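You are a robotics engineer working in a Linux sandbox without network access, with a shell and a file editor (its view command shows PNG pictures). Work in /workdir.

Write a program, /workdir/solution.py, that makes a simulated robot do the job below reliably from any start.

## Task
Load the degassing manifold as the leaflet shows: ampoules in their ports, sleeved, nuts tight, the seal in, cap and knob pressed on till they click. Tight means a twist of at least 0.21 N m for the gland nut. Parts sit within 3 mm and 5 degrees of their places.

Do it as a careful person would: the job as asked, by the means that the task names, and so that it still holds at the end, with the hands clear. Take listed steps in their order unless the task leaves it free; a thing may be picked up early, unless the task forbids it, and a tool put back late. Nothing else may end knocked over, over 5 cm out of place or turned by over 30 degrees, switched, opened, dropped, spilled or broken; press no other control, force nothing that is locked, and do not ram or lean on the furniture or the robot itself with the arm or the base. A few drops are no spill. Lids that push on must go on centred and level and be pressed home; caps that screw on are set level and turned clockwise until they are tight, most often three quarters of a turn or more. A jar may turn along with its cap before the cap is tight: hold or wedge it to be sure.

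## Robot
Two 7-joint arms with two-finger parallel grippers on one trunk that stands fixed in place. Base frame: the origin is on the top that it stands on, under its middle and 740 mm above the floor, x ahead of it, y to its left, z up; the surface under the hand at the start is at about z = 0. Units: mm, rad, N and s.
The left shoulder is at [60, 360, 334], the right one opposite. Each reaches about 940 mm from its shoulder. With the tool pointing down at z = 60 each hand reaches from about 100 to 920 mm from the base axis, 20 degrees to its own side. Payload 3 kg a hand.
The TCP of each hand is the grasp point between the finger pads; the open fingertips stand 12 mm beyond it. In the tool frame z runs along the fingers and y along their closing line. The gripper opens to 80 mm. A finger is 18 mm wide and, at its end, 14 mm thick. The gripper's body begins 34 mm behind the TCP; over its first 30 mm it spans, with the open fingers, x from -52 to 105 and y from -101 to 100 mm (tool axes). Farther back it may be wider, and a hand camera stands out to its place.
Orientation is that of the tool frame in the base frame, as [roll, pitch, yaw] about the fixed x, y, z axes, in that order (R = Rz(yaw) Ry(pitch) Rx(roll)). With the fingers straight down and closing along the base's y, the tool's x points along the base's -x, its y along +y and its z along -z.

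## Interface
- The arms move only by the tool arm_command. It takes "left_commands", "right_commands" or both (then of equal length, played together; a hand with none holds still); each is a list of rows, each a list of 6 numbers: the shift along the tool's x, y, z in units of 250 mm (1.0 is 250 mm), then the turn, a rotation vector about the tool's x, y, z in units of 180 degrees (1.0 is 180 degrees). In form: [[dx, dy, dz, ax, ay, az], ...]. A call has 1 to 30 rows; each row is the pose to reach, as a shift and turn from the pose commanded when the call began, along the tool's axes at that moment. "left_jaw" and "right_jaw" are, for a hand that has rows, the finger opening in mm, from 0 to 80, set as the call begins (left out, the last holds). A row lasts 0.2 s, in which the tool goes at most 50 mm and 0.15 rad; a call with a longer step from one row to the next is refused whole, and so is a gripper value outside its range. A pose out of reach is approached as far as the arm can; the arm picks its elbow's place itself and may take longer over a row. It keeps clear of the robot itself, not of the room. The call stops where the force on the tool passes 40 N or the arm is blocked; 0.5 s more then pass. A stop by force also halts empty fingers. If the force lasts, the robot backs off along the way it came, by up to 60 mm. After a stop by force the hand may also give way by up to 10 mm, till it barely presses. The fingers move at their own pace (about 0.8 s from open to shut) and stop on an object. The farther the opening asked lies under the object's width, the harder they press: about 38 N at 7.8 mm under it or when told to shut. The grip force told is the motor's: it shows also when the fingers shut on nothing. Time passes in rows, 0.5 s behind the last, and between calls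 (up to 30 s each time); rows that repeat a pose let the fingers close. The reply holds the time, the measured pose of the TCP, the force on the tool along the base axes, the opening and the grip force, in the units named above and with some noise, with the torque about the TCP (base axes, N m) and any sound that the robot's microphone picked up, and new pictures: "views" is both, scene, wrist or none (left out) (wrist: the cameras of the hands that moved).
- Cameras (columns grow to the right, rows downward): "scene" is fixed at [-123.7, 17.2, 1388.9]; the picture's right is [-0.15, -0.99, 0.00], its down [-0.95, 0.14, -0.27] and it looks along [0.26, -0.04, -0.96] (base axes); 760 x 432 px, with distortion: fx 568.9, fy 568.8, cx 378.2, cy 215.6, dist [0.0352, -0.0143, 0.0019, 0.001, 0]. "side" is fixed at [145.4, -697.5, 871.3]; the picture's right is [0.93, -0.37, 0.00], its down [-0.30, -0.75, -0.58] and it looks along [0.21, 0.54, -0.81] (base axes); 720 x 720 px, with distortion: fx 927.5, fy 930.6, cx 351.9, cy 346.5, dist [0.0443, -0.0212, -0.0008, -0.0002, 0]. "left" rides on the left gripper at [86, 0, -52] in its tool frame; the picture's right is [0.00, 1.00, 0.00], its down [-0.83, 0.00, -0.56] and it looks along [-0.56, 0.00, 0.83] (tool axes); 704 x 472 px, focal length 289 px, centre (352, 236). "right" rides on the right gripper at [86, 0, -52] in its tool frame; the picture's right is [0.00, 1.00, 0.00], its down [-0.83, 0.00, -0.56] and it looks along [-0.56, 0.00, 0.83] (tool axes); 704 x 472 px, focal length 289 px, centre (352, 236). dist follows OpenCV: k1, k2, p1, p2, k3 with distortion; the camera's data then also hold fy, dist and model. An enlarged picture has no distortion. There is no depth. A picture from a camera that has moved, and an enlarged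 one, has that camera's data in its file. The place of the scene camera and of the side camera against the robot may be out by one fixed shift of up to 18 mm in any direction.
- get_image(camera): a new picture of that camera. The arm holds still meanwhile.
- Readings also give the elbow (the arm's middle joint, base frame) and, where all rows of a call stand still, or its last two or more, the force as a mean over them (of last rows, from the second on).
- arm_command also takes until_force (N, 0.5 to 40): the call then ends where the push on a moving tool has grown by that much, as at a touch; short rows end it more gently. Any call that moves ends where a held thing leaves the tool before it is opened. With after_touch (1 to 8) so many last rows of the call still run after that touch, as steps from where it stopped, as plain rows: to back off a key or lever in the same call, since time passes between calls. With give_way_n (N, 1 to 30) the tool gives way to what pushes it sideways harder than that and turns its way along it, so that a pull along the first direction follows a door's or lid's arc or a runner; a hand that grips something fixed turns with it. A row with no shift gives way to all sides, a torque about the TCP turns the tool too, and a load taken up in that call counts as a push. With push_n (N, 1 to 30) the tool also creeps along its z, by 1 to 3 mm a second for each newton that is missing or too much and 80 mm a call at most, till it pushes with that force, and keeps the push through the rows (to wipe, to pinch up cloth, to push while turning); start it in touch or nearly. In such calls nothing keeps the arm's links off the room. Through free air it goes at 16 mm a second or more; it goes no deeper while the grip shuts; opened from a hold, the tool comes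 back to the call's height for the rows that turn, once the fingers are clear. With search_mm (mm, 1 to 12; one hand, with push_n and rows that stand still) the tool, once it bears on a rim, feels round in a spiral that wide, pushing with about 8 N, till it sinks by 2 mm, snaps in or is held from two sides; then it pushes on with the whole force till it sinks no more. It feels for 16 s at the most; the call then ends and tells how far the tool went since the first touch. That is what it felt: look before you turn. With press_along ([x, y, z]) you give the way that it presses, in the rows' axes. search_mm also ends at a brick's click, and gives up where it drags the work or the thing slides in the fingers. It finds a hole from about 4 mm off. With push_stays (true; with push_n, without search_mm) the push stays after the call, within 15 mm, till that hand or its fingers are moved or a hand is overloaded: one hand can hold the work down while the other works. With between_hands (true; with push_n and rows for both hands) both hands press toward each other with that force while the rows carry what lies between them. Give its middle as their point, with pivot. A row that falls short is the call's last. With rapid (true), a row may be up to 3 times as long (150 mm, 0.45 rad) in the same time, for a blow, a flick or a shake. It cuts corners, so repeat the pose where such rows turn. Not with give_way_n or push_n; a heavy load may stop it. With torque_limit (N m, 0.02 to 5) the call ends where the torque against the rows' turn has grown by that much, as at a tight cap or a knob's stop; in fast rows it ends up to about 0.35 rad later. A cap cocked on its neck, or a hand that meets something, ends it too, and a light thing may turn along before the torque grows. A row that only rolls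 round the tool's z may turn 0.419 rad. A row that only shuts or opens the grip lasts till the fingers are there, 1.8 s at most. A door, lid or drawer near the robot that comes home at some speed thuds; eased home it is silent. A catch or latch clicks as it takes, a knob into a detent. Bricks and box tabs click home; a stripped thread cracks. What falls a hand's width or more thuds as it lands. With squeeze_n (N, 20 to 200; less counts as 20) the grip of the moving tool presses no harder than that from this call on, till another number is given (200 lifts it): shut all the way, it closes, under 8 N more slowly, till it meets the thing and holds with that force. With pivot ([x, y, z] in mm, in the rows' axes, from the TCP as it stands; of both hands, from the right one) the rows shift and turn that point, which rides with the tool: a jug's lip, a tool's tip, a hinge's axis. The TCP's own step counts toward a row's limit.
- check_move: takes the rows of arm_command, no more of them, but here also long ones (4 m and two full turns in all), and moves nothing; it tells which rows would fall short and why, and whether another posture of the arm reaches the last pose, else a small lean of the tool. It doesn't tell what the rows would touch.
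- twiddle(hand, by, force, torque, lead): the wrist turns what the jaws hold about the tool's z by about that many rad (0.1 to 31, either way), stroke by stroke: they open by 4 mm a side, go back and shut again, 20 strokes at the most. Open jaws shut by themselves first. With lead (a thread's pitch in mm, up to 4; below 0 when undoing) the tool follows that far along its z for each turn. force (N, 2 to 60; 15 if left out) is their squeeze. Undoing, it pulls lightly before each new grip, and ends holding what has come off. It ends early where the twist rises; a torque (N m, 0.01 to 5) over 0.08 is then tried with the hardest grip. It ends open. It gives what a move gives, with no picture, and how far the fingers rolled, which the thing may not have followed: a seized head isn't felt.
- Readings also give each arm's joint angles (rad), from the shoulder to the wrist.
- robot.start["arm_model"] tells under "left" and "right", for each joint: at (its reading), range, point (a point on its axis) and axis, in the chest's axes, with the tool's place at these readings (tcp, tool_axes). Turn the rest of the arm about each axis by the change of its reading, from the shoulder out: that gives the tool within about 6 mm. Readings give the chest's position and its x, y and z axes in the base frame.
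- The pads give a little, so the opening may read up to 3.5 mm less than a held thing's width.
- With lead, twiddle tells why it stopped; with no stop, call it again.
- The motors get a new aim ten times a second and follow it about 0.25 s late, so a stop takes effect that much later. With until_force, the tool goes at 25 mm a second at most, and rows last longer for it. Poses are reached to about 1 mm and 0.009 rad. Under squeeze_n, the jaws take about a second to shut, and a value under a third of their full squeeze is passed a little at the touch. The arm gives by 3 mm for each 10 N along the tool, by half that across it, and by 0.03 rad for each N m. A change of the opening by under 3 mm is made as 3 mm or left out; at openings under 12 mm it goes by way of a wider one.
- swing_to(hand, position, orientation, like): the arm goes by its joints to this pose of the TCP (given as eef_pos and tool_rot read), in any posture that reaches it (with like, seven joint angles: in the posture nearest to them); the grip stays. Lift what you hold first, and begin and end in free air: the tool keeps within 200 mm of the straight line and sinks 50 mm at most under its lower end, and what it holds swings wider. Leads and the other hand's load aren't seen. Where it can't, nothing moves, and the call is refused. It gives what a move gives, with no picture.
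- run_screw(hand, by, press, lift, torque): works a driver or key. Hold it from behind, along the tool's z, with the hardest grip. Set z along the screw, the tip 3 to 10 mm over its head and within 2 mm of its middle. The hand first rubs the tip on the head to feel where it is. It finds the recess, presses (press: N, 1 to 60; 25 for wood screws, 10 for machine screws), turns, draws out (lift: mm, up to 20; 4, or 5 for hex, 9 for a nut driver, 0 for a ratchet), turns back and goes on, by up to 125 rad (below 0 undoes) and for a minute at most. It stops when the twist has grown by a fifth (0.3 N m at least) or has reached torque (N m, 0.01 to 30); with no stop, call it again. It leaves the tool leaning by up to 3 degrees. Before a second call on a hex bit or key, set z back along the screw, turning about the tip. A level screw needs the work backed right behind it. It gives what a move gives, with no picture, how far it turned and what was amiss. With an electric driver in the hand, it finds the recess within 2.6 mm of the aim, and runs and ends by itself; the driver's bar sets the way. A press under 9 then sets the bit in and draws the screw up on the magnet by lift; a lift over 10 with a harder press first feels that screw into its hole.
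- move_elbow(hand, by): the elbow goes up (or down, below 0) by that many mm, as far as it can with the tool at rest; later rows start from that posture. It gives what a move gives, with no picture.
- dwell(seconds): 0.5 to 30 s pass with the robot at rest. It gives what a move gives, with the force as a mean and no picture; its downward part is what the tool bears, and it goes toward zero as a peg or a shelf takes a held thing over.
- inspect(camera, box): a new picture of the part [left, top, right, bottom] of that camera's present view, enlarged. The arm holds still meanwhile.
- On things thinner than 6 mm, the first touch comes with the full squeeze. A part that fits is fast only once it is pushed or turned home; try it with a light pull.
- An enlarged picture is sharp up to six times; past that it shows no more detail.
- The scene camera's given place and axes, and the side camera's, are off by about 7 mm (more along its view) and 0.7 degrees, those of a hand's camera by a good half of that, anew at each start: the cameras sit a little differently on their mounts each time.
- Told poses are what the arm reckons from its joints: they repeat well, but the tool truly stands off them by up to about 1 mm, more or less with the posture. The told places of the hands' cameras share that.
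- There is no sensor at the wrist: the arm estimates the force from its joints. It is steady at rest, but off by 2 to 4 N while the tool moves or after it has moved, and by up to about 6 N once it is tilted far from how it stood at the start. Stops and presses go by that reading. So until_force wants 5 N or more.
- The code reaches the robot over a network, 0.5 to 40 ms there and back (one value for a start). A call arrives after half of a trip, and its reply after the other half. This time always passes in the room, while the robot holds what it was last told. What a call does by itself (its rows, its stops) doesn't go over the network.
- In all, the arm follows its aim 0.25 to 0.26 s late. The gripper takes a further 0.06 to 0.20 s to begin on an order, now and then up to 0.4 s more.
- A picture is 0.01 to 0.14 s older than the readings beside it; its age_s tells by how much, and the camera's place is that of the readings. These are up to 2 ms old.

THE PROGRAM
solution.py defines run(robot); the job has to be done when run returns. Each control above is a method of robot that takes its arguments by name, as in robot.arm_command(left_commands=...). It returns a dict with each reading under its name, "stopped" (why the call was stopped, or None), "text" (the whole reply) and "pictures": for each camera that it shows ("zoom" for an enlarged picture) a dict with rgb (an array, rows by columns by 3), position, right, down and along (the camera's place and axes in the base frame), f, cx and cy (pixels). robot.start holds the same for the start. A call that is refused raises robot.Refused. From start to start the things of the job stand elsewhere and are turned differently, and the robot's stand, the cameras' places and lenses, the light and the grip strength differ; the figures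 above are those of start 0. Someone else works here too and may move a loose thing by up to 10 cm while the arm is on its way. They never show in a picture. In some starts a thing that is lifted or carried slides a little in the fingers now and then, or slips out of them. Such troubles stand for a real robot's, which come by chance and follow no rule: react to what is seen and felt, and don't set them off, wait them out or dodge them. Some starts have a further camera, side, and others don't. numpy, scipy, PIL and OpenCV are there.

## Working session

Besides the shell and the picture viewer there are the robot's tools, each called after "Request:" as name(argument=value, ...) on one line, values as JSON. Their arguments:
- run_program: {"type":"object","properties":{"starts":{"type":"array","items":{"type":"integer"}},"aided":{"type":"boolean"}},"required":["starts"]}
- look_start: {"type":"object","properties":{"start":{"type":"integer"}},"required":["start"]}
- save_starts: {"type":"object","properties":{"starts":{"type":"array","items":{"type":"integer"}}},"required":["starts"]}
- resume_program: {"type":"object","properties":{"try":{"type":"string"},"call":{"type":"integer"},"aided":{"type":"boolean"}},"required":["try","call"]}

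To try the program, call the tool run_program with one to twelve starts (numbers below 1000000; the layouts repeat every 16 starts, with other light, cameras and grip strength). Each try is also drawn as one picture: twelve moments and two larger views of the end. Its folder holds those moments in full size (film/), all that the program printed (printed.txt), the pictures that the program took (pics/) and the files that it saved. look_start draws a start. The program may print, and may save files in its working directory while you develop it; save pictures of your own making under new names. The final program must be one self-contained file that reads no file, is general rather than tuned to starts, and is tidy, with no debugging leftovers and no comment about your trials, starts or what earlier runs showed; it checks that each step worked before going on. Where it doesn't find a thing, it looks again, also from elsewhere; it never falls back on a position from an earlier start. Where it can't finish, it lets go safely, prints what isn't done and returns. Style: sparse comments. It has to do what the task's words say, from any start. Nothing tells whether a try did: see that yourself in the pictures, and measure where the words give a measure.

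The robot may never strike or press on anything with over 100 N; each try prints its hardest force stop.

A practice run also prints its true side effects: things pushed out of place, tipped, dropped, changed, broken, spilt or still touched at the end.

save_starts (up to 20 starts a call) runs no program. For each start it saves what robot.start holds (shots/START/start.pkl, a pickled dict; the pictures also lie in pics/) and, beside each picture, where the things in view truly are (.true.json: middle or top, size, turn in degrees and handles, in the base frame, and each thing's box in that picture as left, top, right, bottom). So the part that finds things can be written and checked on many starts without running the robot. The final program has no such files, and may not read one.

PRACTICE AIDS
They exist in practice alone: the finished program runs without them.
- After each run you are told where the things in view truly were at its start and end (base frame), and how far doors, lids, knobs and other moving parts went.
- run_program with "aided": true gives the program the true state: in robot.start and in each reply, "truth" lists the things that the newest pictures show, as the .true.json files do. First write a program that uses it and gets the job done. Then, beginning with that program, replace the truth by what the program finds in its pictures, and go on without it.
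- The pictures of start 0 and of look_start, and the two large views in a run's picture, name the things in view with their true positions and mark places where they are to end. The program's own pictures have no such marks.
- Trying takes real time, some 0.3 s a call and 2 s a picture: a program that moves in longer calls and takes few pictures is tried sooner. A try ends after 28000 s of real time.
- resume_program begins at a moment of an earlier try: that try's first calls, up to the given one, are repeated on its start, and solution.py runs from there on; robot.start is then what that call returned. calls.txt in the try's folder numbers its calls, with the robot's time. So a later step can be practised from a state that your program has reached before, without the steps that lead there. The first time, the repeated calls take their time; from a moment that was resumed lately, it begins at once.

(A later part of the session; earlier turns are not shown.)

View /workdir/tmp/o.png

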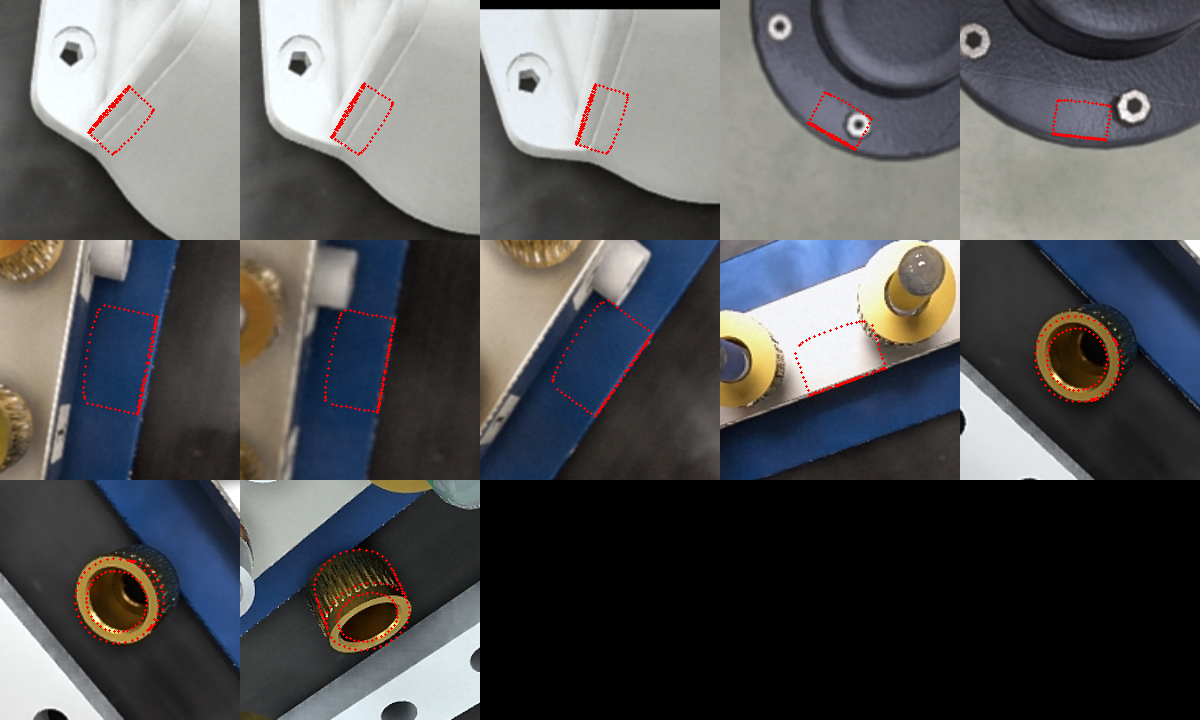

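```bash
cd /workdir && ls && wc -l src/* && cat dev/build.sh
```

```text
__pycache__
dev
pics
runs
shots
solution.py
src
start0
tmp
   99 src/a_head.py
  270 src/b_arm.py
  221 src/c_view.py
  142 src/c_wpart.py
  232 src/d_bench.py
  306 src/e_rig.py
  447 src/f_job.py
 1717 total
#!/bin/bash
cd /workdir
if [ -n "$1" ]; then cat src/[a-z]_*.py dev/$1.py > solution.py; else cat src/[a-z]_*.py | grep -v "self\.note(" > solution.py; fi
python3 -m py_compile solution.py; wc -l solution.py
```

```bash
cd /workdir && cat src/a_head.py src/c_wpart.py
```

```text
"""Loads the degassing manifold as its leaflet shows, guided by the two hand cameras."""
from collections import namedtuple
from dataclasses import dataclass, replace

import cv2
import numpy as np
from scipy.sparse.csgraph import dijkstra
from scipy.spatial.transform import Rotation

# Sizes in mm. grip: TCP over the part's foot; entry and seat: its foot as it meets its place and when home;
# doubt: how far over its seat it may read and yet be let go.
Kind = namedtuple("Kind", "colour radius height grip squeeze entry seat doubt push")
KINDS = {
    "ampoule": Kind(None, 6, 64, 45, 20, 54, 38, 6, 7),
    "sleeve": Kind("white", 10, 12, 16, 20, 102, 54, 4, 7),
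    "nut": Kind("brass", 15, 23, 20, 30, 102, 51.5, 2.5, 7),
    "seal": Kind("brown", 14, 12, 16.5, 25, 58, 54, 2, 12),
    "cap": Kind("blue", 18, 20, 16, 60, 66, 49, 4, 22),
    "knob": Kind("orange", 15, 18, 16, 60, 66, 54, 4, 24),
}
# What shows of each kind, as radius and height from its foot up. Of an ampoule, that is its band.
PROFILES = {
    "ampoule": [(6.1, 36.9), (6.1, 58.2)],
    "sleeve": [(6.5, 0), (10, 0), (10, 12), (6.5, 12)],
    "nut": [(10.8, 0), (15, 0), (15.5, 23), (6.6, 23)],
    "seal": [(14, 5.3), (14, 7.3), (13.3, 8.3), (7.5, 8.3), (7.5, 12.3), (4.9, 12.3)],
    "cap": [(15.5, 0), (18, 0), (18, 19), (17, 20), (0, 20)],
    "knob": [(4.5, 0.7), (15, 0.7), (15, 16.6), (13, 18.6), (0, 18.6)],
    "port": [(10.25, 38), (10.25, 54), (7, 54)],
    "gauge": [(15, 55), (15, 58), (8.7, 58)],
    "vent": [(12, 38), (12, 52), (4, 52), (4, 66), (0, 66)],
}
# Places along the manifold, from its middle.
PORTS = (93, 31, -31, -93)
GAUGE, VENT = 155, -155
FITTINGS = {**dict.fromkeys(PORTS, "port"), GAUGE: "gauge", VENT: "vent"}
LEAFLET_COLOURS = ("green", "red", "yellow", "blue")
STEPS = ([("ampoule", colour, along) for colour, along in zip(LEAFLET_COLOURS, PORTS)]
         + [(name, KINDS[name].colour, along) for name in ("sleeve", "nut") for along in PORTS]
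         + [("seal", "brown", GAUGE), ("cap", "blue", GAUGE), ("knob", "orange", VENT)])
ONE_WAY_UP = ("nut", "cap", "knob")
NUT_HOME = 47.5
UP, CLOSING = np.array([0.0, 0.0, 1.0]), np.array([0.0, 1.0, 0.0])
CAMERA_PLACE = np.array([86.4, 0, -51.5])
CAMERA_AXES = np.array([[0, 1, 0], [-0.8274, 0, -0.5616], [-0.5616, 0, 0.8274]])


class Mishap(Exception):
    """A step did not work and may be tried again."""


class Impasse(Exception):
    """The job cannot go on."""


def unit(v):
    return v / np.linalg.norm(v, axis=-1, keepdims=True)


def level(v):
    return unit(v * [1, 1, 0])


def apart(a, b):
    """Distance as seen from above."""
    return np.linalg.norm((a - b)[..., :2], axis=-1)


def wrap(angle):
    return (angle + np.pi) % (2 * np.pi) - np.pi


def spin(rotvec):
    return Rotation.from_rotvec(rotvec).as_matrix()


def tool_axes(yaw, lean=0.0):
    """Fingers down; at yaw 0 the camera is on the robot's side, and a positive lean raises it."""
    return spin(np.multiply.outer(yaw, UP)) @ np.diag([-1.0, 1, -1]) @ spin([0, lean, 0])


def grid(*axes):
    return np.stack(np.meshgrid(*axes, indexing="ij"), -1).reshape(-1, len(axes)).astype(float)


def placed(points, pose):
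    """Points of a thing that stands at pose (x, y, yaw), in the base frame."""
    return np.asarray(points, float) @ spin(pose[2] * UP).T + [pose[0], pose[1], 0]


def block(pose, half_x, half_y, top):
    return placed(grid([-half_x, half_x], [-half_y, half_y], [0, top]), pose)


def ring(radius, z, y=0.0, count=36):
    angle = np.arange(count) * 2 * np.pi / count
    return np.c_[radius * np.cos(angle), y + radius * np.sin(angle), np.full(count, z)]


@dataclass(eq=False, frozen=True)
class Part:
    """A round part; its axis runs from its foot to its top."""
    kind: str
    colour: str
    foot: np.ndarray
    axis: np.ndarray

    @property
    def middle(self):
        return self.foot + KINDS[self.kind].height / 2 * self.axis

    @property
    def focus(self):
        """The middle of what shows of it."""
        return self.foot + np.mean(PROFILES[self.kind], 0)[1] * self.axis

    @property
    def upright(self):
        return self.axis[2] > 0.97

    @property
    def lying(self):
        """Whether it lies on its side or leans on something."""
        return abs(self.axis[2]) <= 0.97

    @property
    def heading(self):
        return np.arctan2(self.axis[1], self.axis[0])

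    @property
    def flipped(self):
        return replace(self, foot=2 * self.middle - self.foot, axis=-self.axis)

    @property
    def settled(self):
        """The same part as it settles on a flat top."""
        inverted = self.axis[2] < 0 and self.kind in ONE_WAY_UP
        return replace(self, axis=level(self.axis) if abs(self.axis[2]) < 0.7 else UP * (-1 if inverted else 1))

    @property
    def prism(self):
        radius, (x, y, top) = KINDS[self.kind].radius, self.middle + self.width(UP) / 2 * UP
        if self.lying:
            return Prism(x, y, top, 0, self.width(level(self.axis)) / 2, radius, self.heading)
        return Prism(x, y, top, radius)

    @property
    def axes(self):
        across = unit(np.cross(self.axis, np.eye(3)[abs(self.axis).argmin()]))
        return np.c_[across, np.cross(self.axis, across), self.axis]

    def moved(self, shift, axes=np.eye(3)):
        return replace(self, foot=axes @ self.foot + shift, axis=axes @ self.axis)

    def turned(self, rotvec):
        """The same part, turned about its middle."""
        return self.moved(-self.middle).moved(self.middle, spin(rotvec))

    def width(self, direction):
        kind, along = KINDS[self.kind], min(1, abs(self.axis @ direction))
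        return kind.height * along + 2 * kind.radius * np.sqrt(1 - along ** 2)

    def resting(self, spot):
        """The same part, set down with its middle over the spot."""
        return self.moved(spot + self.width(UP) / 2 * UP - self.middle)

    def hull(self):
        profile = [(6, 0), (6, 64)] if self.kind == "ampoule" else PROFILES[self.kind]
        return np.vstack([ring(radius, z, count=12) for radius, z in profile]) @ self.axes.T + self.foot

    def outline(self, eye):
        """The edges that show from eye, spots on the part's faces, and the share of the view that each stands for."""
        axes, out = self.axes, ring(1, 0, count=40)
        eye = (eye - self.foot) @ axes
        profile = np.array(PROFILES[self.kind], float)
        steps = np.diff(profile, axis=0)
        facing = steps[:, 1:] * (out @ eye - profile[1:, :1]) - steps[:, :1] * (eye[2] - profile[1:, 1:])
        shows, (dr, dz) = np.pad(facing > 0, ((1, 1), (0, 0))), np.pad(unit(steps), ((1, 1), (0, 0))).T
        bends = dr[:-1] * dz[1:] - dz[:-1] * dr[1:]
        edges = [rim(radius, z, count=40)[(before ^ after) & (bend >= 0) | before & after & (abs(bend) > 0.9)]
                 for (radius, z), before, after, bend in zip(profile, shows, shows[1:], bends) if radius]
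        bearing, distance = np.arctan2(eye[1], eye[0]), np.hypot(*eye[:2])
        for low, high in zip(profile, profile[1:]):
            if high[1] - low[1] > 5 and distance > low[0]:
                for angle in bearing + np.arccos(low[0] / distance) * np.array([-1, 1]):
                    lift = np.array([[np.cos(angle), np.sin(angle), 0], UP])
                    edges.append(line(low @ lift, high @ lift, 2))
        middles = (profile[1:] + profile[:-1]) / 2
        spots = np.vstack([ring(radius, z, count=40) for radius, z in middles])
        shares = (np.maximum(facing, 0) * middles[:, :1]).ravel()
        spots, shares = spots[shares > 0], shares[shares > 0]
        return moved(np.vstack(edges), axes, self.foot), spots @ axes.T + self.foot, shares / shares.sum()


def match(view, guesses, *spans):
    """Tries each guess at a part, shifted within the spans (x, y, z; from, to). Gives the best fit and its score."""
    def best(part, spans, step):
        shifts = grid(*[np.arange(np.ceil(low / step), np.floor(high / step) + 1) * step for low, high in spans])
        edges, spots, shares = part.outline(view.position)
        pixels = view.project(spots + shifts[:, None])
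        seen = view.read(view.clear, pixels) * shares
        tint = np.maximum(view.read(view.colour(part.colour), pixels), 0.45 * view.read(view.glare, pixels))
        tint = (tint * seen).sum(1) / np.maximum(seen.sum(1), 0.5)
        shape = view.support(edges, shifts).sum(1) / (len(edges) / 2 + 50)
        scores = shape + np.interp(tint, [0, 0.4, 1], [-0.9, 0, 0.2])
        return part.moved(shifts[scores.argmax()]), scores.max()

    step = min(1.5, 2.5 / view.scale(guesses[0].middle))
    rough = sorted((best(part, spans, step) for part in guesses), key=lambda fit: -fit[1])
    near = [(-step, step) if low < high else (0, 0) for low, high in spans]
    return max((best(part, near, step / 3) for part, _ in rough[:5]), key=lambda fit: fit[1])


def fit_pose(views, edges, pivot, leeway, reaches, colour=None):
    """The shift, and the turn about the upright through pivot, that put edges where the views show them."""
    def model(view, values):
        change = values * leeway
        return moved(edges[view] - np.r_[pivot, 0, 0, 0], spin(change[3] * UP), pivot + change[:3])

    values, share = fit_edges(views, model, np.zeros(4), np.zeros(4), np.ones(4), reaches, colour)
    return values[:3] * leeway[:3], values[3] * leeway[3], share


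def adjust(view, part, leeway):
    edges = view.unhidden(part.outline(view.position)[0])
    shift, turn, _ = fit_pose([view], {view: edges}, part.middle, np.array(leeway), (2, 1, 0.7))
    return part.turned(turn * UP).moved(shift)


def seen_in_hand(view, held):
    """How a part sits in the fingers, along which it may have slid."""
    tcp, axes = view.tool
    part = held.moved(tcp, axes)
    seen, score = match(view, [part], (0, 0), (0, 0), (-17, 13))
    if score < 0.1:
        raise Mishap(f"the {held.kind} sits askew in the fingers")
    slid = abs(seen.foot[2] - part.foot[2]) > 1.3
    seen = adjust(view, seen, (0.3, 0.3, 2, 0)) if slid else adjust(view, part, (1, 1, 0.4, 0))
    return seen.moved(-tcp).moved(0, axes.T)
```

```bash
cd /workdir && cat src/d_bench.py
```

```text
class Bench:
    """What is known of the things on the bench, and how it is found in pictures."""

    HOLES = grid([0], [-63, -21, 21, 63], [0])
    LEAFLET_FACE = np.array([[1, 0, 0], [0, 1, 0], [0.51, 0, 1]])
    FAIR_MATCH = 0.45

    def __init__(self, trunk_corners):
        self.trunk_corners = trunk_corners
        self.manifold = self.rack = self.leaflet = None
        self.loose, self.fitted = [], []

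    def place(self, along, z=0.0):
        return placed([0, along, z], self.manifold)

    def floor(self, point):
        """The spot under a point that a part would rest on."""
        tops = [b.top for b in self.fixtures() if b.top < point[2] and gap([b], point[None] * [1, 1, 0]) < 0]
        return np.r_[point[:2], max(tops, default=0)]

    def perches(self):
        """Spots on the manifold's bar and on the rack where a fallen part may have stayed."""
        return np.vstack([placed(grid([0], np.arange(-124, 125, 62), [48]), self.manifold),
                          placed(grid([0], np.arange(-84, 85, 42), [35]), self.rack)])

    def named(self, name, colour):
        return [p for p in self.loose if (p.kind, p.colour) == (name, colour)]

    def fitted_at(self, along, name):
        return next((p for p in self.fitted if p.kind == name and apart(p.foot, self.place(along)) < 9), None)

    def missing(self):
        known = [(p.kind, p.colour) for p in self.loose + self.fitted]
        wanted = [(name, colour) for name, colour, _ in STEPS]
        return [sort for sort in dict.fromkeys(wanted) if known.count(sort) < wanted.count(sort)]

    def on_manifold(self):
        return [Part(name, None, self.place(along), UP) for along, name in FITTINGS.items()] + self.fitted

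    def at(self, along):
        """The solids that stand at one place of the manifold."""
        spot = self.place(along)
        top, radius = {GAUGE: (58, 15), VENT: (66, 12)}.get(along, (54, 11))
        return [Prism(*spot[:2], top, radius)] + [p.prism for p in self.fitted if apart(p.foot, spot) < 20]

    def fixtures(self):
        x, y, yaw = self.manifold
        return [Prism(x, y, 10, 0, 50, 200, yaw), Prism(x, y, 38, 0, 20, 180, yaw),
                Prism(*self.rack[:2], 26, 0, 19, 90, self.rack[2]), Prism(*self.rack[:2], 7, 0, 13, 114, self.rack[2]),
                Prism(*placed([96, 0, 0], self.leaflet)[:2], 275, 0, 106, 220, self.leaflet[2], 0.5)]

    def things(self):
        if self.manifold is None:
            return [Prism(650, 0, 330, 0, 400, 900)]
        x, y, _ = self.manifold
        # The room beside and behind the work is not looked at, so the arms stay out of it.
        beyond = [Prism(x + 500, y + side * 720, 420, 0, 400, 200) for side in (-1, 1)]
        beyond += [Prism(0, side * (max(side * y + 720, 520) + 200), 2000, 0, 2000, 200) for side in (-1, 1)]
        beyond += [Prism(x + 580, y, 2000, 0, 200, 2000)]
        load = [b for along in FITTINGS for b in self.at(along)]
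        return self.fixtures() + beyond + load + [p.prism for p in self.loose]

    def extent(self, step):
        """The x and y values that the bench is searched over."""
        return np.arange(-110, self.leaflet[0] + 160, step), self.manifold[1] + np.arange(-560, 561, step)

    def find_fixtures(self, views):
        """Finds the manifold, the rack and the leaflet roughly, and tells whether all three were there."""
        border = lambda *size: frame(*size, step=20)[:, :3]
        face = lambda ys, zs: grid([0], ys, zs) @ self.LEAFLET_FACE
        yaws, ys, zs = np.linspace(-0.6, 0.6, 13), np.linspace(-200, 200, 11), np.linspace(20, 180, 5)
        plate = [("blue", border(43, 193, 10), 1), ("blue", border(58, 208, 0), -1),
                 ("white", border(12, 170, 38), 0.5)]
        manifold, plate_fit = find_pattern(views, plate, np.arange(150, 600, 12), np.arange(-400, 401, 12), yaws)
        x, y, yaw = manifold
        abreast, turns = y + np.arange(-200, 201, 8), yaws[3:-3]
        beside = np.vstack([grid([-26, 26], np.linspace(-80, 80, 9), [12]), grid([-10, 0, 10], [-120, 120], [0])])
        rack = [("white", border(14, 85, 25), 1), ("white", beside, -1), ("blue", border(30, 100, 10), -1)]
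        rack, rack_fit = find_pattern(views, rack, x + np.arange(-200, 250, 8), abreast, yaw + turns)
        leaflet = [("white", np.vstack([face(ys, [8]), face([-204, 204], zs)]), 1),
                   ("white", np.vstack([face(ys, [0]) - [10, 0, 0], face([-220, 220], zs)]), -1)]
        leaflet, leaflet_fit = find_pattern(views, leaflet, x + np.arange(80, 350, 8), abreast, turns)
        if min(plate_fit / 2, rack_fit, leaflet_fit) > 0.3:
            self.manifold, self.rack, self.leaflet = manifold, rack, leaflet
        return self.manifold is not None

    def refine_fixtures(self, views):
        def refine(pose, edges, solid):
            pivot, shown = pose * [1, 1, 0], {}
            for view in views:
                shown[view] = found = view.unhidden(moved(edges, spin(pose[2] * UP), pivot))
                if solid:
                    found[:, 2] *= (np.cross(found[:, 3:], UP) * (view.position - found[:, :3])).sum(1) < 0
            shift, turn, _ = fit_pose(views, shown, pivot, np.array([10, 10, 0, 0.05]), (14, 8, 4, 3), "white")
            return pose + np.r_[shift[:2], turn]

        half_rack = np.vstack([line([18, -89, 25], [18, 89, 25]), line([12, 113, 3], [-12, 113, 3], 1)])
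        self.rack = refine(self.rack, np.vstack([half_rack, moved(half_rack, spin(np.pi * UP), 0)]), True)
        corners = np.array([[0, 210, 200], [0, 210, 0], [0, -210, 0], [0, -210, 200]]) @ self.LEAFLET_FACE
        self.leaflet = refine(self.leaflet, np.vstack([line(a, b) for a, b in zip(corners, corners[1:])]), False)

    def manifold_edges(self, view, hiding=()):
        """The edges of the manifold and its load that show in a view."""
        parts, hiding, edges = self.on_manifold(), list(hiding), []
        for part in sorted(parts, key=lambda p: np.linalg.norm(p.focus - view.position)):
            capped = any(p.kind in ("nut", "cap") and p is not part and apart(p.foot, part.foot) < 9 for p in parts)
            if part.kind != "ampoule" and not capped:
                edges.append(view.unhidden(part.outline(view.position)[0], hiding))
            hiding.append(part.hull())
        for half_x, half_y, top in ((20, 180, 38), (50, 200, 10)):
            border = moved(frame(half_x, half_y, top), spin(self.manifold[2] * UP), self.place(0))
            edges.append(view.unhidden(border, hiding))
            hiding.append(placed(grid([-half_x, half_x], [-half_y, half_y], [10, top]), self.manifold))
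        return np.vstack(edges)

    def fit_mount(self, views):
        """How a camera sits on its hand, from views taken round the tool's axis. Also sets the manifold right."""
        def model(view, values):
            view.correct(values[:6])
            return moved(edges[view], spin(values[8] * UP), np.r_[values[6:8], 0])

        prior = values = np.r_[np.zeros(6), self.manifold]
        leeway = np.array([4, 4, 4, 0.006, 0.006, 0.006, 10, 10, 0.05])
        for top, reaches, colour in ((11, (25, 15, 8, 5), "blue"), (39, (4, 3, 2), None), (99, (1.5, 1, 1), None)):
            back = spin(-self.manifold[2] * UP)
            edges = {view: moved(self.manifold_edges(view), back, -back @ self.place(0)) for view in views}
            edges = {view: found[found[:, 2] < top] for view, found in edges.items()}
            values, share = fit_edges(views, model, values, prior, leeway, reaches, colour)
            self.manifold = values[6:]
        if not share > 0.5:
            self.manifold = prior[6:]
            raise Mishap("the manifold is not seen clearly")
        return values[:6]

    def find_place(self, view, along, hiding):
        """Sets the manifold, which may have shifted, where this view and the arm's readings have one of its places."""
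        edges = self.manifold_edges(view, hiding)
        shifts = grid(np.arange(-6, 6.1, 0.5), np.arange(-6, 6.1, 0.5), [0])
        rough = shifts[(view.support(edges, shifts).sum(1) - 0.3 * (shifts ** 2).sum(1)).argmax()]
        pivot = self.place(along) + rough
        edges = {view: edges + np.r_[rough, 0, 0, 0]}
        shift, _, share = fit_pose([view], edges, pivot, np.array([1.5, 1.5, 0.4, 0.01]), (1.5, 1, 0.7))
        if not share > 0.35:
            raise Mishap("its place is not seen clearly")
        shift = (rough + shift) * [1, 1, 0]
        self.manifold, self.fitted = self.manifold + shift, [p.moved(shift) for p in self.fitted]

    def recognise(self, view, guesses, span):
        """Notes down the part, if one of the guesses fits the view within span of where it is."""
        part, score = match(view, guesses, (-span, span), (-span, span), (0, 0))
        if score < self.FAIR_MATCH or view.read(view.clear, view.project(part.hull())).mean() < 0.7:
            return None
        solids = self.fixtures()[:-1] + [b for along in FITTINGS for b in self.at(along)]
        if part.kind != "ampoule" and gap(solids, part.middle[None]) < 4:
            return None
        if part.lying:
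            turned = [part.turned(turn * UP) for turn in np.linspace(-0.2, 0.2, 7)]
            part = match(view, turned, (-2, 2), (-2, 2), (0, 0))[0]
        part = adjust(view, part, (3, 3, 0, 0.1 * part.lying))
        self.loose = [p for p in self.loose if np.linalg.norm(p.middle - part.middle) > 17] + [part]
        return part

    def identify(self, view, part):
        """Sees from close by what is there where a part was, and which way up."""
        near = [p for p in self.loose if np.linalg.norm(p.middle - part.middle) < 17]
        self.loose = [p for p in self.loose if p not in near]
        fallen = [p for p in self.guesses(part.focus, [(part.kind, part.colour)]) if p.kind == part.kind]
        return self.recognise(view, [part, *near, *fallen] + [part.flipped] * (part.kind in ONE_WAY_UP), 10)

    def guesses(self, spot, fallen):
        """The ways in which a part may stand over a spot, or one of the fallen sorts may have landed there."""
        floors = {self.floor(spot + step)[2] if fallen else 0 for step in ring(15, 0, count=4)}
        parts = [Part(name, kind.colour, spot, UP) for name, kind in KINDS.items() if kind.colour]
        for name, colour in fallen:
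            tilts = [] if name == "ampoule" or not any(floors) else [0.45, 0.9]
            axes = [axis for tilt in tilts for axis in ring(np.sin(tilt), np.cos(tilt), count=12)]
            axes += [-axis for axis in (UP, *axes) if name in ONE_WAY_UP]
            axes += [axis for axis in ring(1, 0, count=24) if name not in ("ampoule", "seal")]
            parts += [Part(name, colour, spot, axis) for axis in axes]
        parts = [part.resting(np.r_[spot[:2], z]) for part in parts for z in floors]
        return [part.moved((spot - part.focus) * [1, 1, 0]) for part in parts]

    def solids(self):
        """The corners of what may hide a loose part."""
        leaflet = placed(grid([0, 190], [-210, 210], [0, 265]) @ self.LEAFLET_FACE, self.leaflet)
        rack = [block(self.rack, 18, 89, 25), block(self.rack, 12, 113, 5)]
        manifold = [block(self.manifold, 20, 180, 38)] + [p.hull() for p in self.on_manifold()]
        return [*self.trunk_corners, leaflet, *rack, *manifold]

    def in_sight(self, view, spots, scale):
        hidden = np.maximum(view.cover(self.solids(), 2), cv2.dilate(1 - view.clear, np.ones((25, 25))))
        return view.shows_well(spots, scale) & (view.read(hidden, view.project(spots)) < 0.5)

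    def find_parts(self, view, thorough=False):
        """Brings the loose parts up to date from a view. A thorough look also finds those that have fallen."""
        hiding = self.solids()
        hidden = view.cover(hiding, 2)
        for part in list(self.loose):
            spot = part.middle * [1, 1, 0]
            if part in self.loose and view.shows_well(part.hull()).all() and not view.read(hidden, view.project(spot)):
                self.loose.remove(part)
                self.recognise(view, [part], 10)
        for hole in placed(self.HOLES, self.rack):
            colours = [colour for name, colour in self.missing() if name == "ampoule"]
            if colours and view.shows_well(hole + 45 * UP) and gap([p.prism for p in self.loose], hole[None]) > 3:
                self.recognise(view, [Part("ampoule", colour, hole, UP) for colour in LEAFLET_COLOURS], 7)
        if not thorough:
            hiding.append(block(self.manifold, 50, 200, 10))
        for spot in self.busy_spots(view, hiding):
            self.examine(view, spot, self.missing() if thorough else [])

    def examine(self, view, spot, fallen):
        rough, score = match(view, self.guesses(spot, fallen), (-16, 16), (-16, 16), (0, 0))
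        if score > 0:
            self.recognise(view, self.guesses(rough.focus, fallen), 10)

    def busy_spots(self, view, hiding):
        """Spots of the bench, one after the other, where the view has edges that nothing known accounts for."""
        xs, ys = self.extent(3)
        spots = grid(xs, ys, [12])
        pixels, weight = view.project(spots), view.shows_well(spots) * view.scale(spots)
        edges = cv2.GaussianBlur(ramp(view.edge_maps().max(0), 0.5, 1), (0, 0), 1.5) * (1 - view.cover(hiding, 3))
        for _ in range(60):
            unknown = edges * (1 - view.cover([p.hull() for p in self.loose], 5))
            busy = cv2.GaussianBlur((view.read(unknown, pixels) * weight).reshape(len(xs), -1), (0, 0), 3.5)
            if busy.max() < 0.07:
                return
            spot = spots[busy.argmax()]
            weight = weight * (np.linalg.norm(spots - spot, axis=1) > 18)
            yield spot
```

```bash
cd /workdir && cat src/e_rig.py
```

```text
class Rig:
    """The robot's moves and pictures, among the things known to stand on the bench."""

    YAWS = np.arange(24) * np.pi / 12

    def __init__(self, robot):
        self.robot = robot
        self.arms = [Arm(robot.start, side) for side in ("left", "right")]
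        self.planner = Planner(self.arms)
        self.bench = Bench(self.planner.trunk_corners)
        self.working = None
        self.shunned = []
        self.lost_at = np.zeros(3)
        self.clicked = self.fallen = False

    def persist(self, action, *arguments, tries=5):
        for attempt in range(tries):
            try:
                self.rise()
                return action(*arguments, attempt)
            except (Mishap, self.robot.Refused) as problem:
                trouble = problem
                self.note("MISHAP", action.__name__, attempt, problem)
        raise Mishap(trouble)

    def call(self, name, **arguments):
        reply = getattr(self.robot, name)(**arguments)
        for arm in self.arms:
            arm.read(reply)
        self.clicked |= "snap" in reply["text"]
        return reply

    def look(self, arm, points=None):
        """A picture from the hand, enlarged on the given points."""
        if points is None:
            return View(self.robot.get_image(camera=arm.side)["pictures"][arm.side], arm)
        sample = self.robot.start["pictures"][arm.side]
        size = np.array(np.shape(sample["rgb"])[1::-1])
        tcp, axes = arm.pose
        local = ((points - tcp) @ axes - CAMERA_PLACE - arm.mount[:3]) @ CAMERA_AXES.T
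        pixels = np.clip(sample["f"] * local[:, :2] / np.maximum(local[:, 2:], 1) + size / 2, 0, size)
        low, high = pixels.min(0), pixels.max(0)
        half = size / 2 * np.clip(((high - low) / size).max(), 0.2, 1)
        middle = np.clip((low + high) / 2, half, size - half)
        box = [int(round(v)) for v in (*(middle - half), *(middle + half))]
        return View(self.robot.inspect(camera=arm.side, box=box)["pictures"]["zoom"], arm)

    def play(self, arm, rows, end, **options):
        """Runs rows that lead to the pose end, and tells whether the touch that was asked for stopped them."""
        reply = self.call("arm_command", **{f"{arm.side}_commands": np.array(rows).tolist()}, **options)
        short = "out of reach" in reply["text"]
        guided = any(name in options for name in ("until_force", "torque_limit", "push_n"))
        arm.aim = arm.pose if reply["stopped"] or short or "push_n" in options else end
        self.check_grip(arm, reply)
        if short or (reply["stopped"] and not guided):
            self.shunned.append(arm.q)
            raise Mishap(f"the {arm.side} arm was held up")
        return bool(reply["stopped"])

    def slide(self, arm, position, axes=None, step=30, rest=0, **options):
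        start, start_axes = arm.aim
        axes = start_axes if axes is None else axes
        shift, turn = (position - start) @ start_axes, Rotation.from_matrix(start_axes.T @ axes).as_rotvec()
        count = int(np.clip(np.ceil(max(np.linalg.norm(shift) / step, np.linalg.norm(turn) / 0.12)), 1, 30 - rest))
        share = np.minimum(np.arange(1, count + rest + 1) / count, 1)
        return self.play(arm, np.outer(share, np.r_[shift / 250, turn / np.pi]), (position, axes), **options)

    def to_height(self, arm, z, **options):
        return self.slide(arm, np.r_[arm.aim[0][:2], z], **options)

    def roll(self, arm, angle, step=0.41, rest=0, **options):
        """Turns the tool about its own axis; with the fingers down, a positive angle is clockwise."""
        count = max(1, int(np.ceil(abs(angle) / step)))
        share = np.minimum(np.arange(1, count + rest + 1) / count, 1)
        end = arm.aim[0], arm.aim[1] @ spin(angle * UP)
        return self.play(arm, np.outer(share, [0, 0, 0, 0, 0, angle / np.pi]), end, **options)

    def settle(self, arm, **options):
        self.play(arm, np.zeros((1, 6)), arm.aim, **options)

    def jaws(self, arm, opening, **options):
        arm.held = None
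        self.settle(arm, **{f"{arm.side}_jaw": float(opening)}, **options)

    def grip(self, arm, width, squeeze):
        """Shuts the fingers and tells whether they hold something that wide."""
        self.jaws(arm, 0, squeeze_n=squeeze)
        for _ in range(3):
            before = arm.width
            self.settle(arm)
            if abs(arm.width - before) < 0.8:
                break
        return -3.5 < arm.width - width < 2

    def check_grip(self, arm, reply):
        if arm.held and "left the tool" in reply["text"]:
            self.call("dwell", seconds=1)
        if arm.held and arm.width < arm.held.width(CLOSING) - 5:
            arm.held, self.lost_at, self.fallen = None, arm.pose[0], True
            raise Mishap("the part slipped out of the fingers")

    def outline(self, arm):
        """Points on the hand and on what it holds, with room for that to slide."""
        points = hand_points(arm.width)
        return np.vstack([points, arm.held.hull(), arm.held.hull() + 14 * UP]) if arm.held else points

    def plans(self, arm, corners, axes, opening, spared=(), unusual=False):
        """Plans for straight moves from corner to corner, each given once or for each orientation."""
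        corners = [np.broadcast_to(corner, (len(axes), 3)) for corner in corners]
        legs = [np.linspace(a, b, 2 + int(np.linalg.norm(b - a, axis=1).max() / 30))[1:]
                for a, b in zip(corners, corners[1:])]
        path = np.vstack([corners[:1]] + legs)
        plans = self.planner.options(arm, path, axes, opening, self.bench.things(), spared, unusual)
        return [p for p in plans if all(abs(p.q - q).max() > 0.5 for q in self.shunned)]

    def easiest(self, plans):
        return min(plans, key=lambda plan: plan.cost + (plan.arm is not self.working))

    def travel(self, plan):
        arm, refused = plan.arm, []
        if self.working not in (None, arm):
            self.park()
        self.working = arm
        for _ in range(6):
            try:
                way = self.planner.way(arm, plan.q, self.outline(arm), self.bench.things(), refused)
            except Mishap:
                break
            for q in way:
                if not self.swing(arm, q):
                    leg = np.r_[arm.q, q]
                    shares = (0.6, 0.35, 0.8) if abs(q - arm.q).max() > 0.3 else ()
                    if not any(self.swing(arm, arm.q + share * (q - arm.q)) for share in shares):
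                        refused.append(leg)
                    break
            else:
                return
        self.shunned.append(plan.q)
        raise Mishap(f"the {arm.side} arm cannot get there")

    def swing(self, arm, q):
        """Goes to a posture, and tells whether the robot took the order."""
        position, axes = (v[0] for v in arm.forward(q[None]))
        try:
            reply = self.call("swing_to", hand=arm.side, position=position.tolist(), like=q.tolist(),
                              orientation=Rotation.from_matrix(axes).as_euler("xyz").tolist())
        except self.robot.Refused:
            return False
        arm.aim = arm.pose if reply["stopped"] else (position, axes)
        arm.trail.append(q)
        self.check_grip(arm, reply)
        if reply["stopped"]:
            raise Mishap(f"the {arm.side} arm was held up")
        return True

    def rise(self):
        """Takes the working hand straight up until it is free to travel."""
        arm = self.working
        if arm and self.bench.manifold is not None:
            position, axes = arm.aim
            heights = position + grid([0], [0], np.arange(0, 101, 10))
            room = self.planner.hand_room(heights, axes[None], self.outline(arm), self.bench.things(), TRAVEL)
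            if room[0] < -3:
                self.slide(arm, heights[np.minimum(room, 0).argmax()], step=12)

    def park(self):
        if self.working:
            self.travel(self.working.parking)
            self.working = None

    def roll_range(self, arm, opening, spared=()):
        """How far the tool can turn back and on about its axis where it stands."""
        position, axes = arm.aim
        things = self.bench.things()
        others = [b for b in things if b not in spared]
        least, limits = min(self.planner.arm_room(arm, arm.q[None], things)[0], 0) - 3, []
        for step in (-0.1, 0.1):
            turned = axes @ spin(np.outer(np.arange(1, 56) * step, UP))
            q = arm.q + np.outer(np.arange(1, 56) * step * np.sign(arm.axes[6] @ arm.tool[:, 2]), np.eye(7)[6])
            room = self.planner.hand_room(position[None], turned, hand_points(opening), others, (1, 1))
            free = (room > 0) & (self.planner.arm_room(arm, q, things) > least)
            free &= np.minimum(q[:, 6] - arm.low[6], arm.high[6] - q[:, 6]) > 0.5
            free[:np.argmax(free[:8])] = True
            limits.append(step * np.argmin(np.r_[free, False]))
        return limits


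class Lookout(Rig):
    """Finds the things on the bench."""

    def hover(self, arms, positions, axes):
        """Takes a hand to whichever of the poses is easiest, and gives its arm."""
        plans = [plan for arm in arms for plan in self.plans(arm, [positions], axes, arm.width)[:1]]
        if not plans:
            raise Mishap("there is no place to look from")
        self.travel(self.easiest(plans))
        self.settle(self.working)
        return self.working

    def survey(self):
        for arm in self.arms:
            self.to_height(arm, 410, step=45)
        wide, close, manifolds = self.persist(self.overlook), [], []
        for arm in self.arms[::-1]:
            self.persist(self.calibrate, arm)
            manifolds.append(self.bench.manifold)
            close += self.persist(self.scan, arm)
        for view in wide:
            view.correct(view.arm.mount)
        self.bench.manifold = np.mean(manifolds, 0)
        self.bench.refine_fixtures(wide)
        for view in close:
            self.notice(view)
        self.lost_at = self.bench.place(0)
        self.persist(lambda attempt: self.comb(280, False, close))

    def overlook(self, attempt):
        views = []
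        for arm in self.arms:
            position = [330 + 50 * attempt, arm.sign * (200 + 80 * (attempt % 2)), 420 + 15 * attempt]
            self.hover([arm], position, tool_axes(np.zeros(1), 0.4))
            picture = self.robot.get_image(camera=arm.side)["pictures"][arm.side]
            arm.cast = colour_cast(picture)
            views.append(View(picture, arm))
        if not self.bench.find_fixtures(views):
            raise Mishap("the manifold, its rack and its leaflet are not all in sight")
        return views

    def calibrate(self, arm, attempt):
        spots = placed(grid([0, 30], np.linspace(-60, 60, 5) * (1 + attempt % 3), [150]), self.bench.manifold)
        self.hover([arm], np.repeat(spots, 8, 0), tool_axes(np.tile(self.YAWS[::3], 10)))
        self.shunned = [arm.q]
        back, on = self.roll_range(arm, arm.width)
        views = []
        for angle in (back, (on - back) / 2, (on - back) / 2):
            self.roll(arm, angle, rest=2)
            views.append(self.look(arm))
        arm.mount = self.bench.fit_mount(views)
        self.shunned = []

    def scan(self, arm, attempt):
        """Pictures of one side of the bench."""
        x, y, _ = self.bench.manifold
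        spots = grid(x + np.array([-20, 20, 60]), y + arm.sign * np.array([100, 170]), [340 + 20 * attempt])
        self.hover([arm], spots, tool_axes(np.zeros(6), 0.35))
        ys = y + arm.sign * np.array([-40, 470])
        return [self.look(arm, grid(xs, ys, [0])) for xs in ((20, x + 30), (x - 30, x + 280))]

    def notice(self, view, thorough=False):
        if view.arm.held:
            view.hide([view.arm.held.moved(drop * UP).moved(*view.tool).hull() for drop in (0, 7, 14)])
        self.bench.find_parts(view, thorough)

    def gaze(self, spot, height):
        """A picture from over the spot, or from as near to that as a hand can go; None if none can."""
        axes = np.tile(tool_axes(self.YAWS[::2] + np.random.uniform(0, 0.5), 0.4), (6, 1, 1))
        for offset in (20, 70, 130):
            eyes = np.repeat(spot * [1, 1, 0] + ring(offset, height, count=6), 12, 0)
            try:
                return self.look(self.hover(self.arms, eyes - axes @ CAMERA_PLACE, axes))
            except Mishap:
                self.rise()

    def comb(self, height, thorough, views=()):
        """Looks at what the views leave unseen, from where a part was last known outward, until none is missing."""
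        spots, scale = grid(*self.bench.extent(20), [12]), 175 / height
        spots = spots[gap(self.bench.fixtures()[1:] + self.planner.trunk, spots[:, None] - 9 * UP) > 9]
        spots = spots[apart(spots, self.lost_at).argsort()]
        for view in views:
            spots = spots[~self.bench.in_sight(view, spots, scale)]
        while len(spots) and self.bench.missing():
            distance = apart(spots, spots[0])
            view = self.gaze(spots[distance < height - 140].mean(0), height)
            spots = spots[distance > (45 if view else 110)]
            if view:
                self.notice(view, thorough)
                spots = spots[~self.bench.in_sight(view, spots, scale)]
                for part in [p for p in self.bench.loose if not p.upright]:
                    self.look_again(part)

    def check_perches(self, reach):
        """Looks on top of the manifold and the rack, that far round where a part was last known."""
        for spot in sorted(self.bench.perches(), key=lambda spot: apart(spot, self.lost_at)):
            view = self.bench.missing() and apart(spot, self.lost_at) < reach and self.gaze(spot, 210)
            if view:
                view.hide([p.hull() for p in self.bench.on_manifold() + self.bench.loose])
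                self.bench.examine(view, spot, self.bench.missing())

    def search(self):
        for stage, (height, reach) in enumerate([(280, 60), (215, 1000), (250, 0), (200, 1000)]):
            if self.bench.missing():
                self.comb(height, self.fallen or stage > 0)
                self.check_perches(reach)
        if self.bench.missing():
            raise Impasse("it cannot find the " + " or the ".join(name for name, _ in self.bench.missing()))
        self.fallen = False

    def look_again(self, part):
        """Takes a closer look at a part, and forgets it if it is not there."""
        view = self.gaze(part.middle, 190)
        if view:
            self.bench.identify(view, part)
        elif part in self.bench.loose:
            self.bench.loose.remove(part)
```

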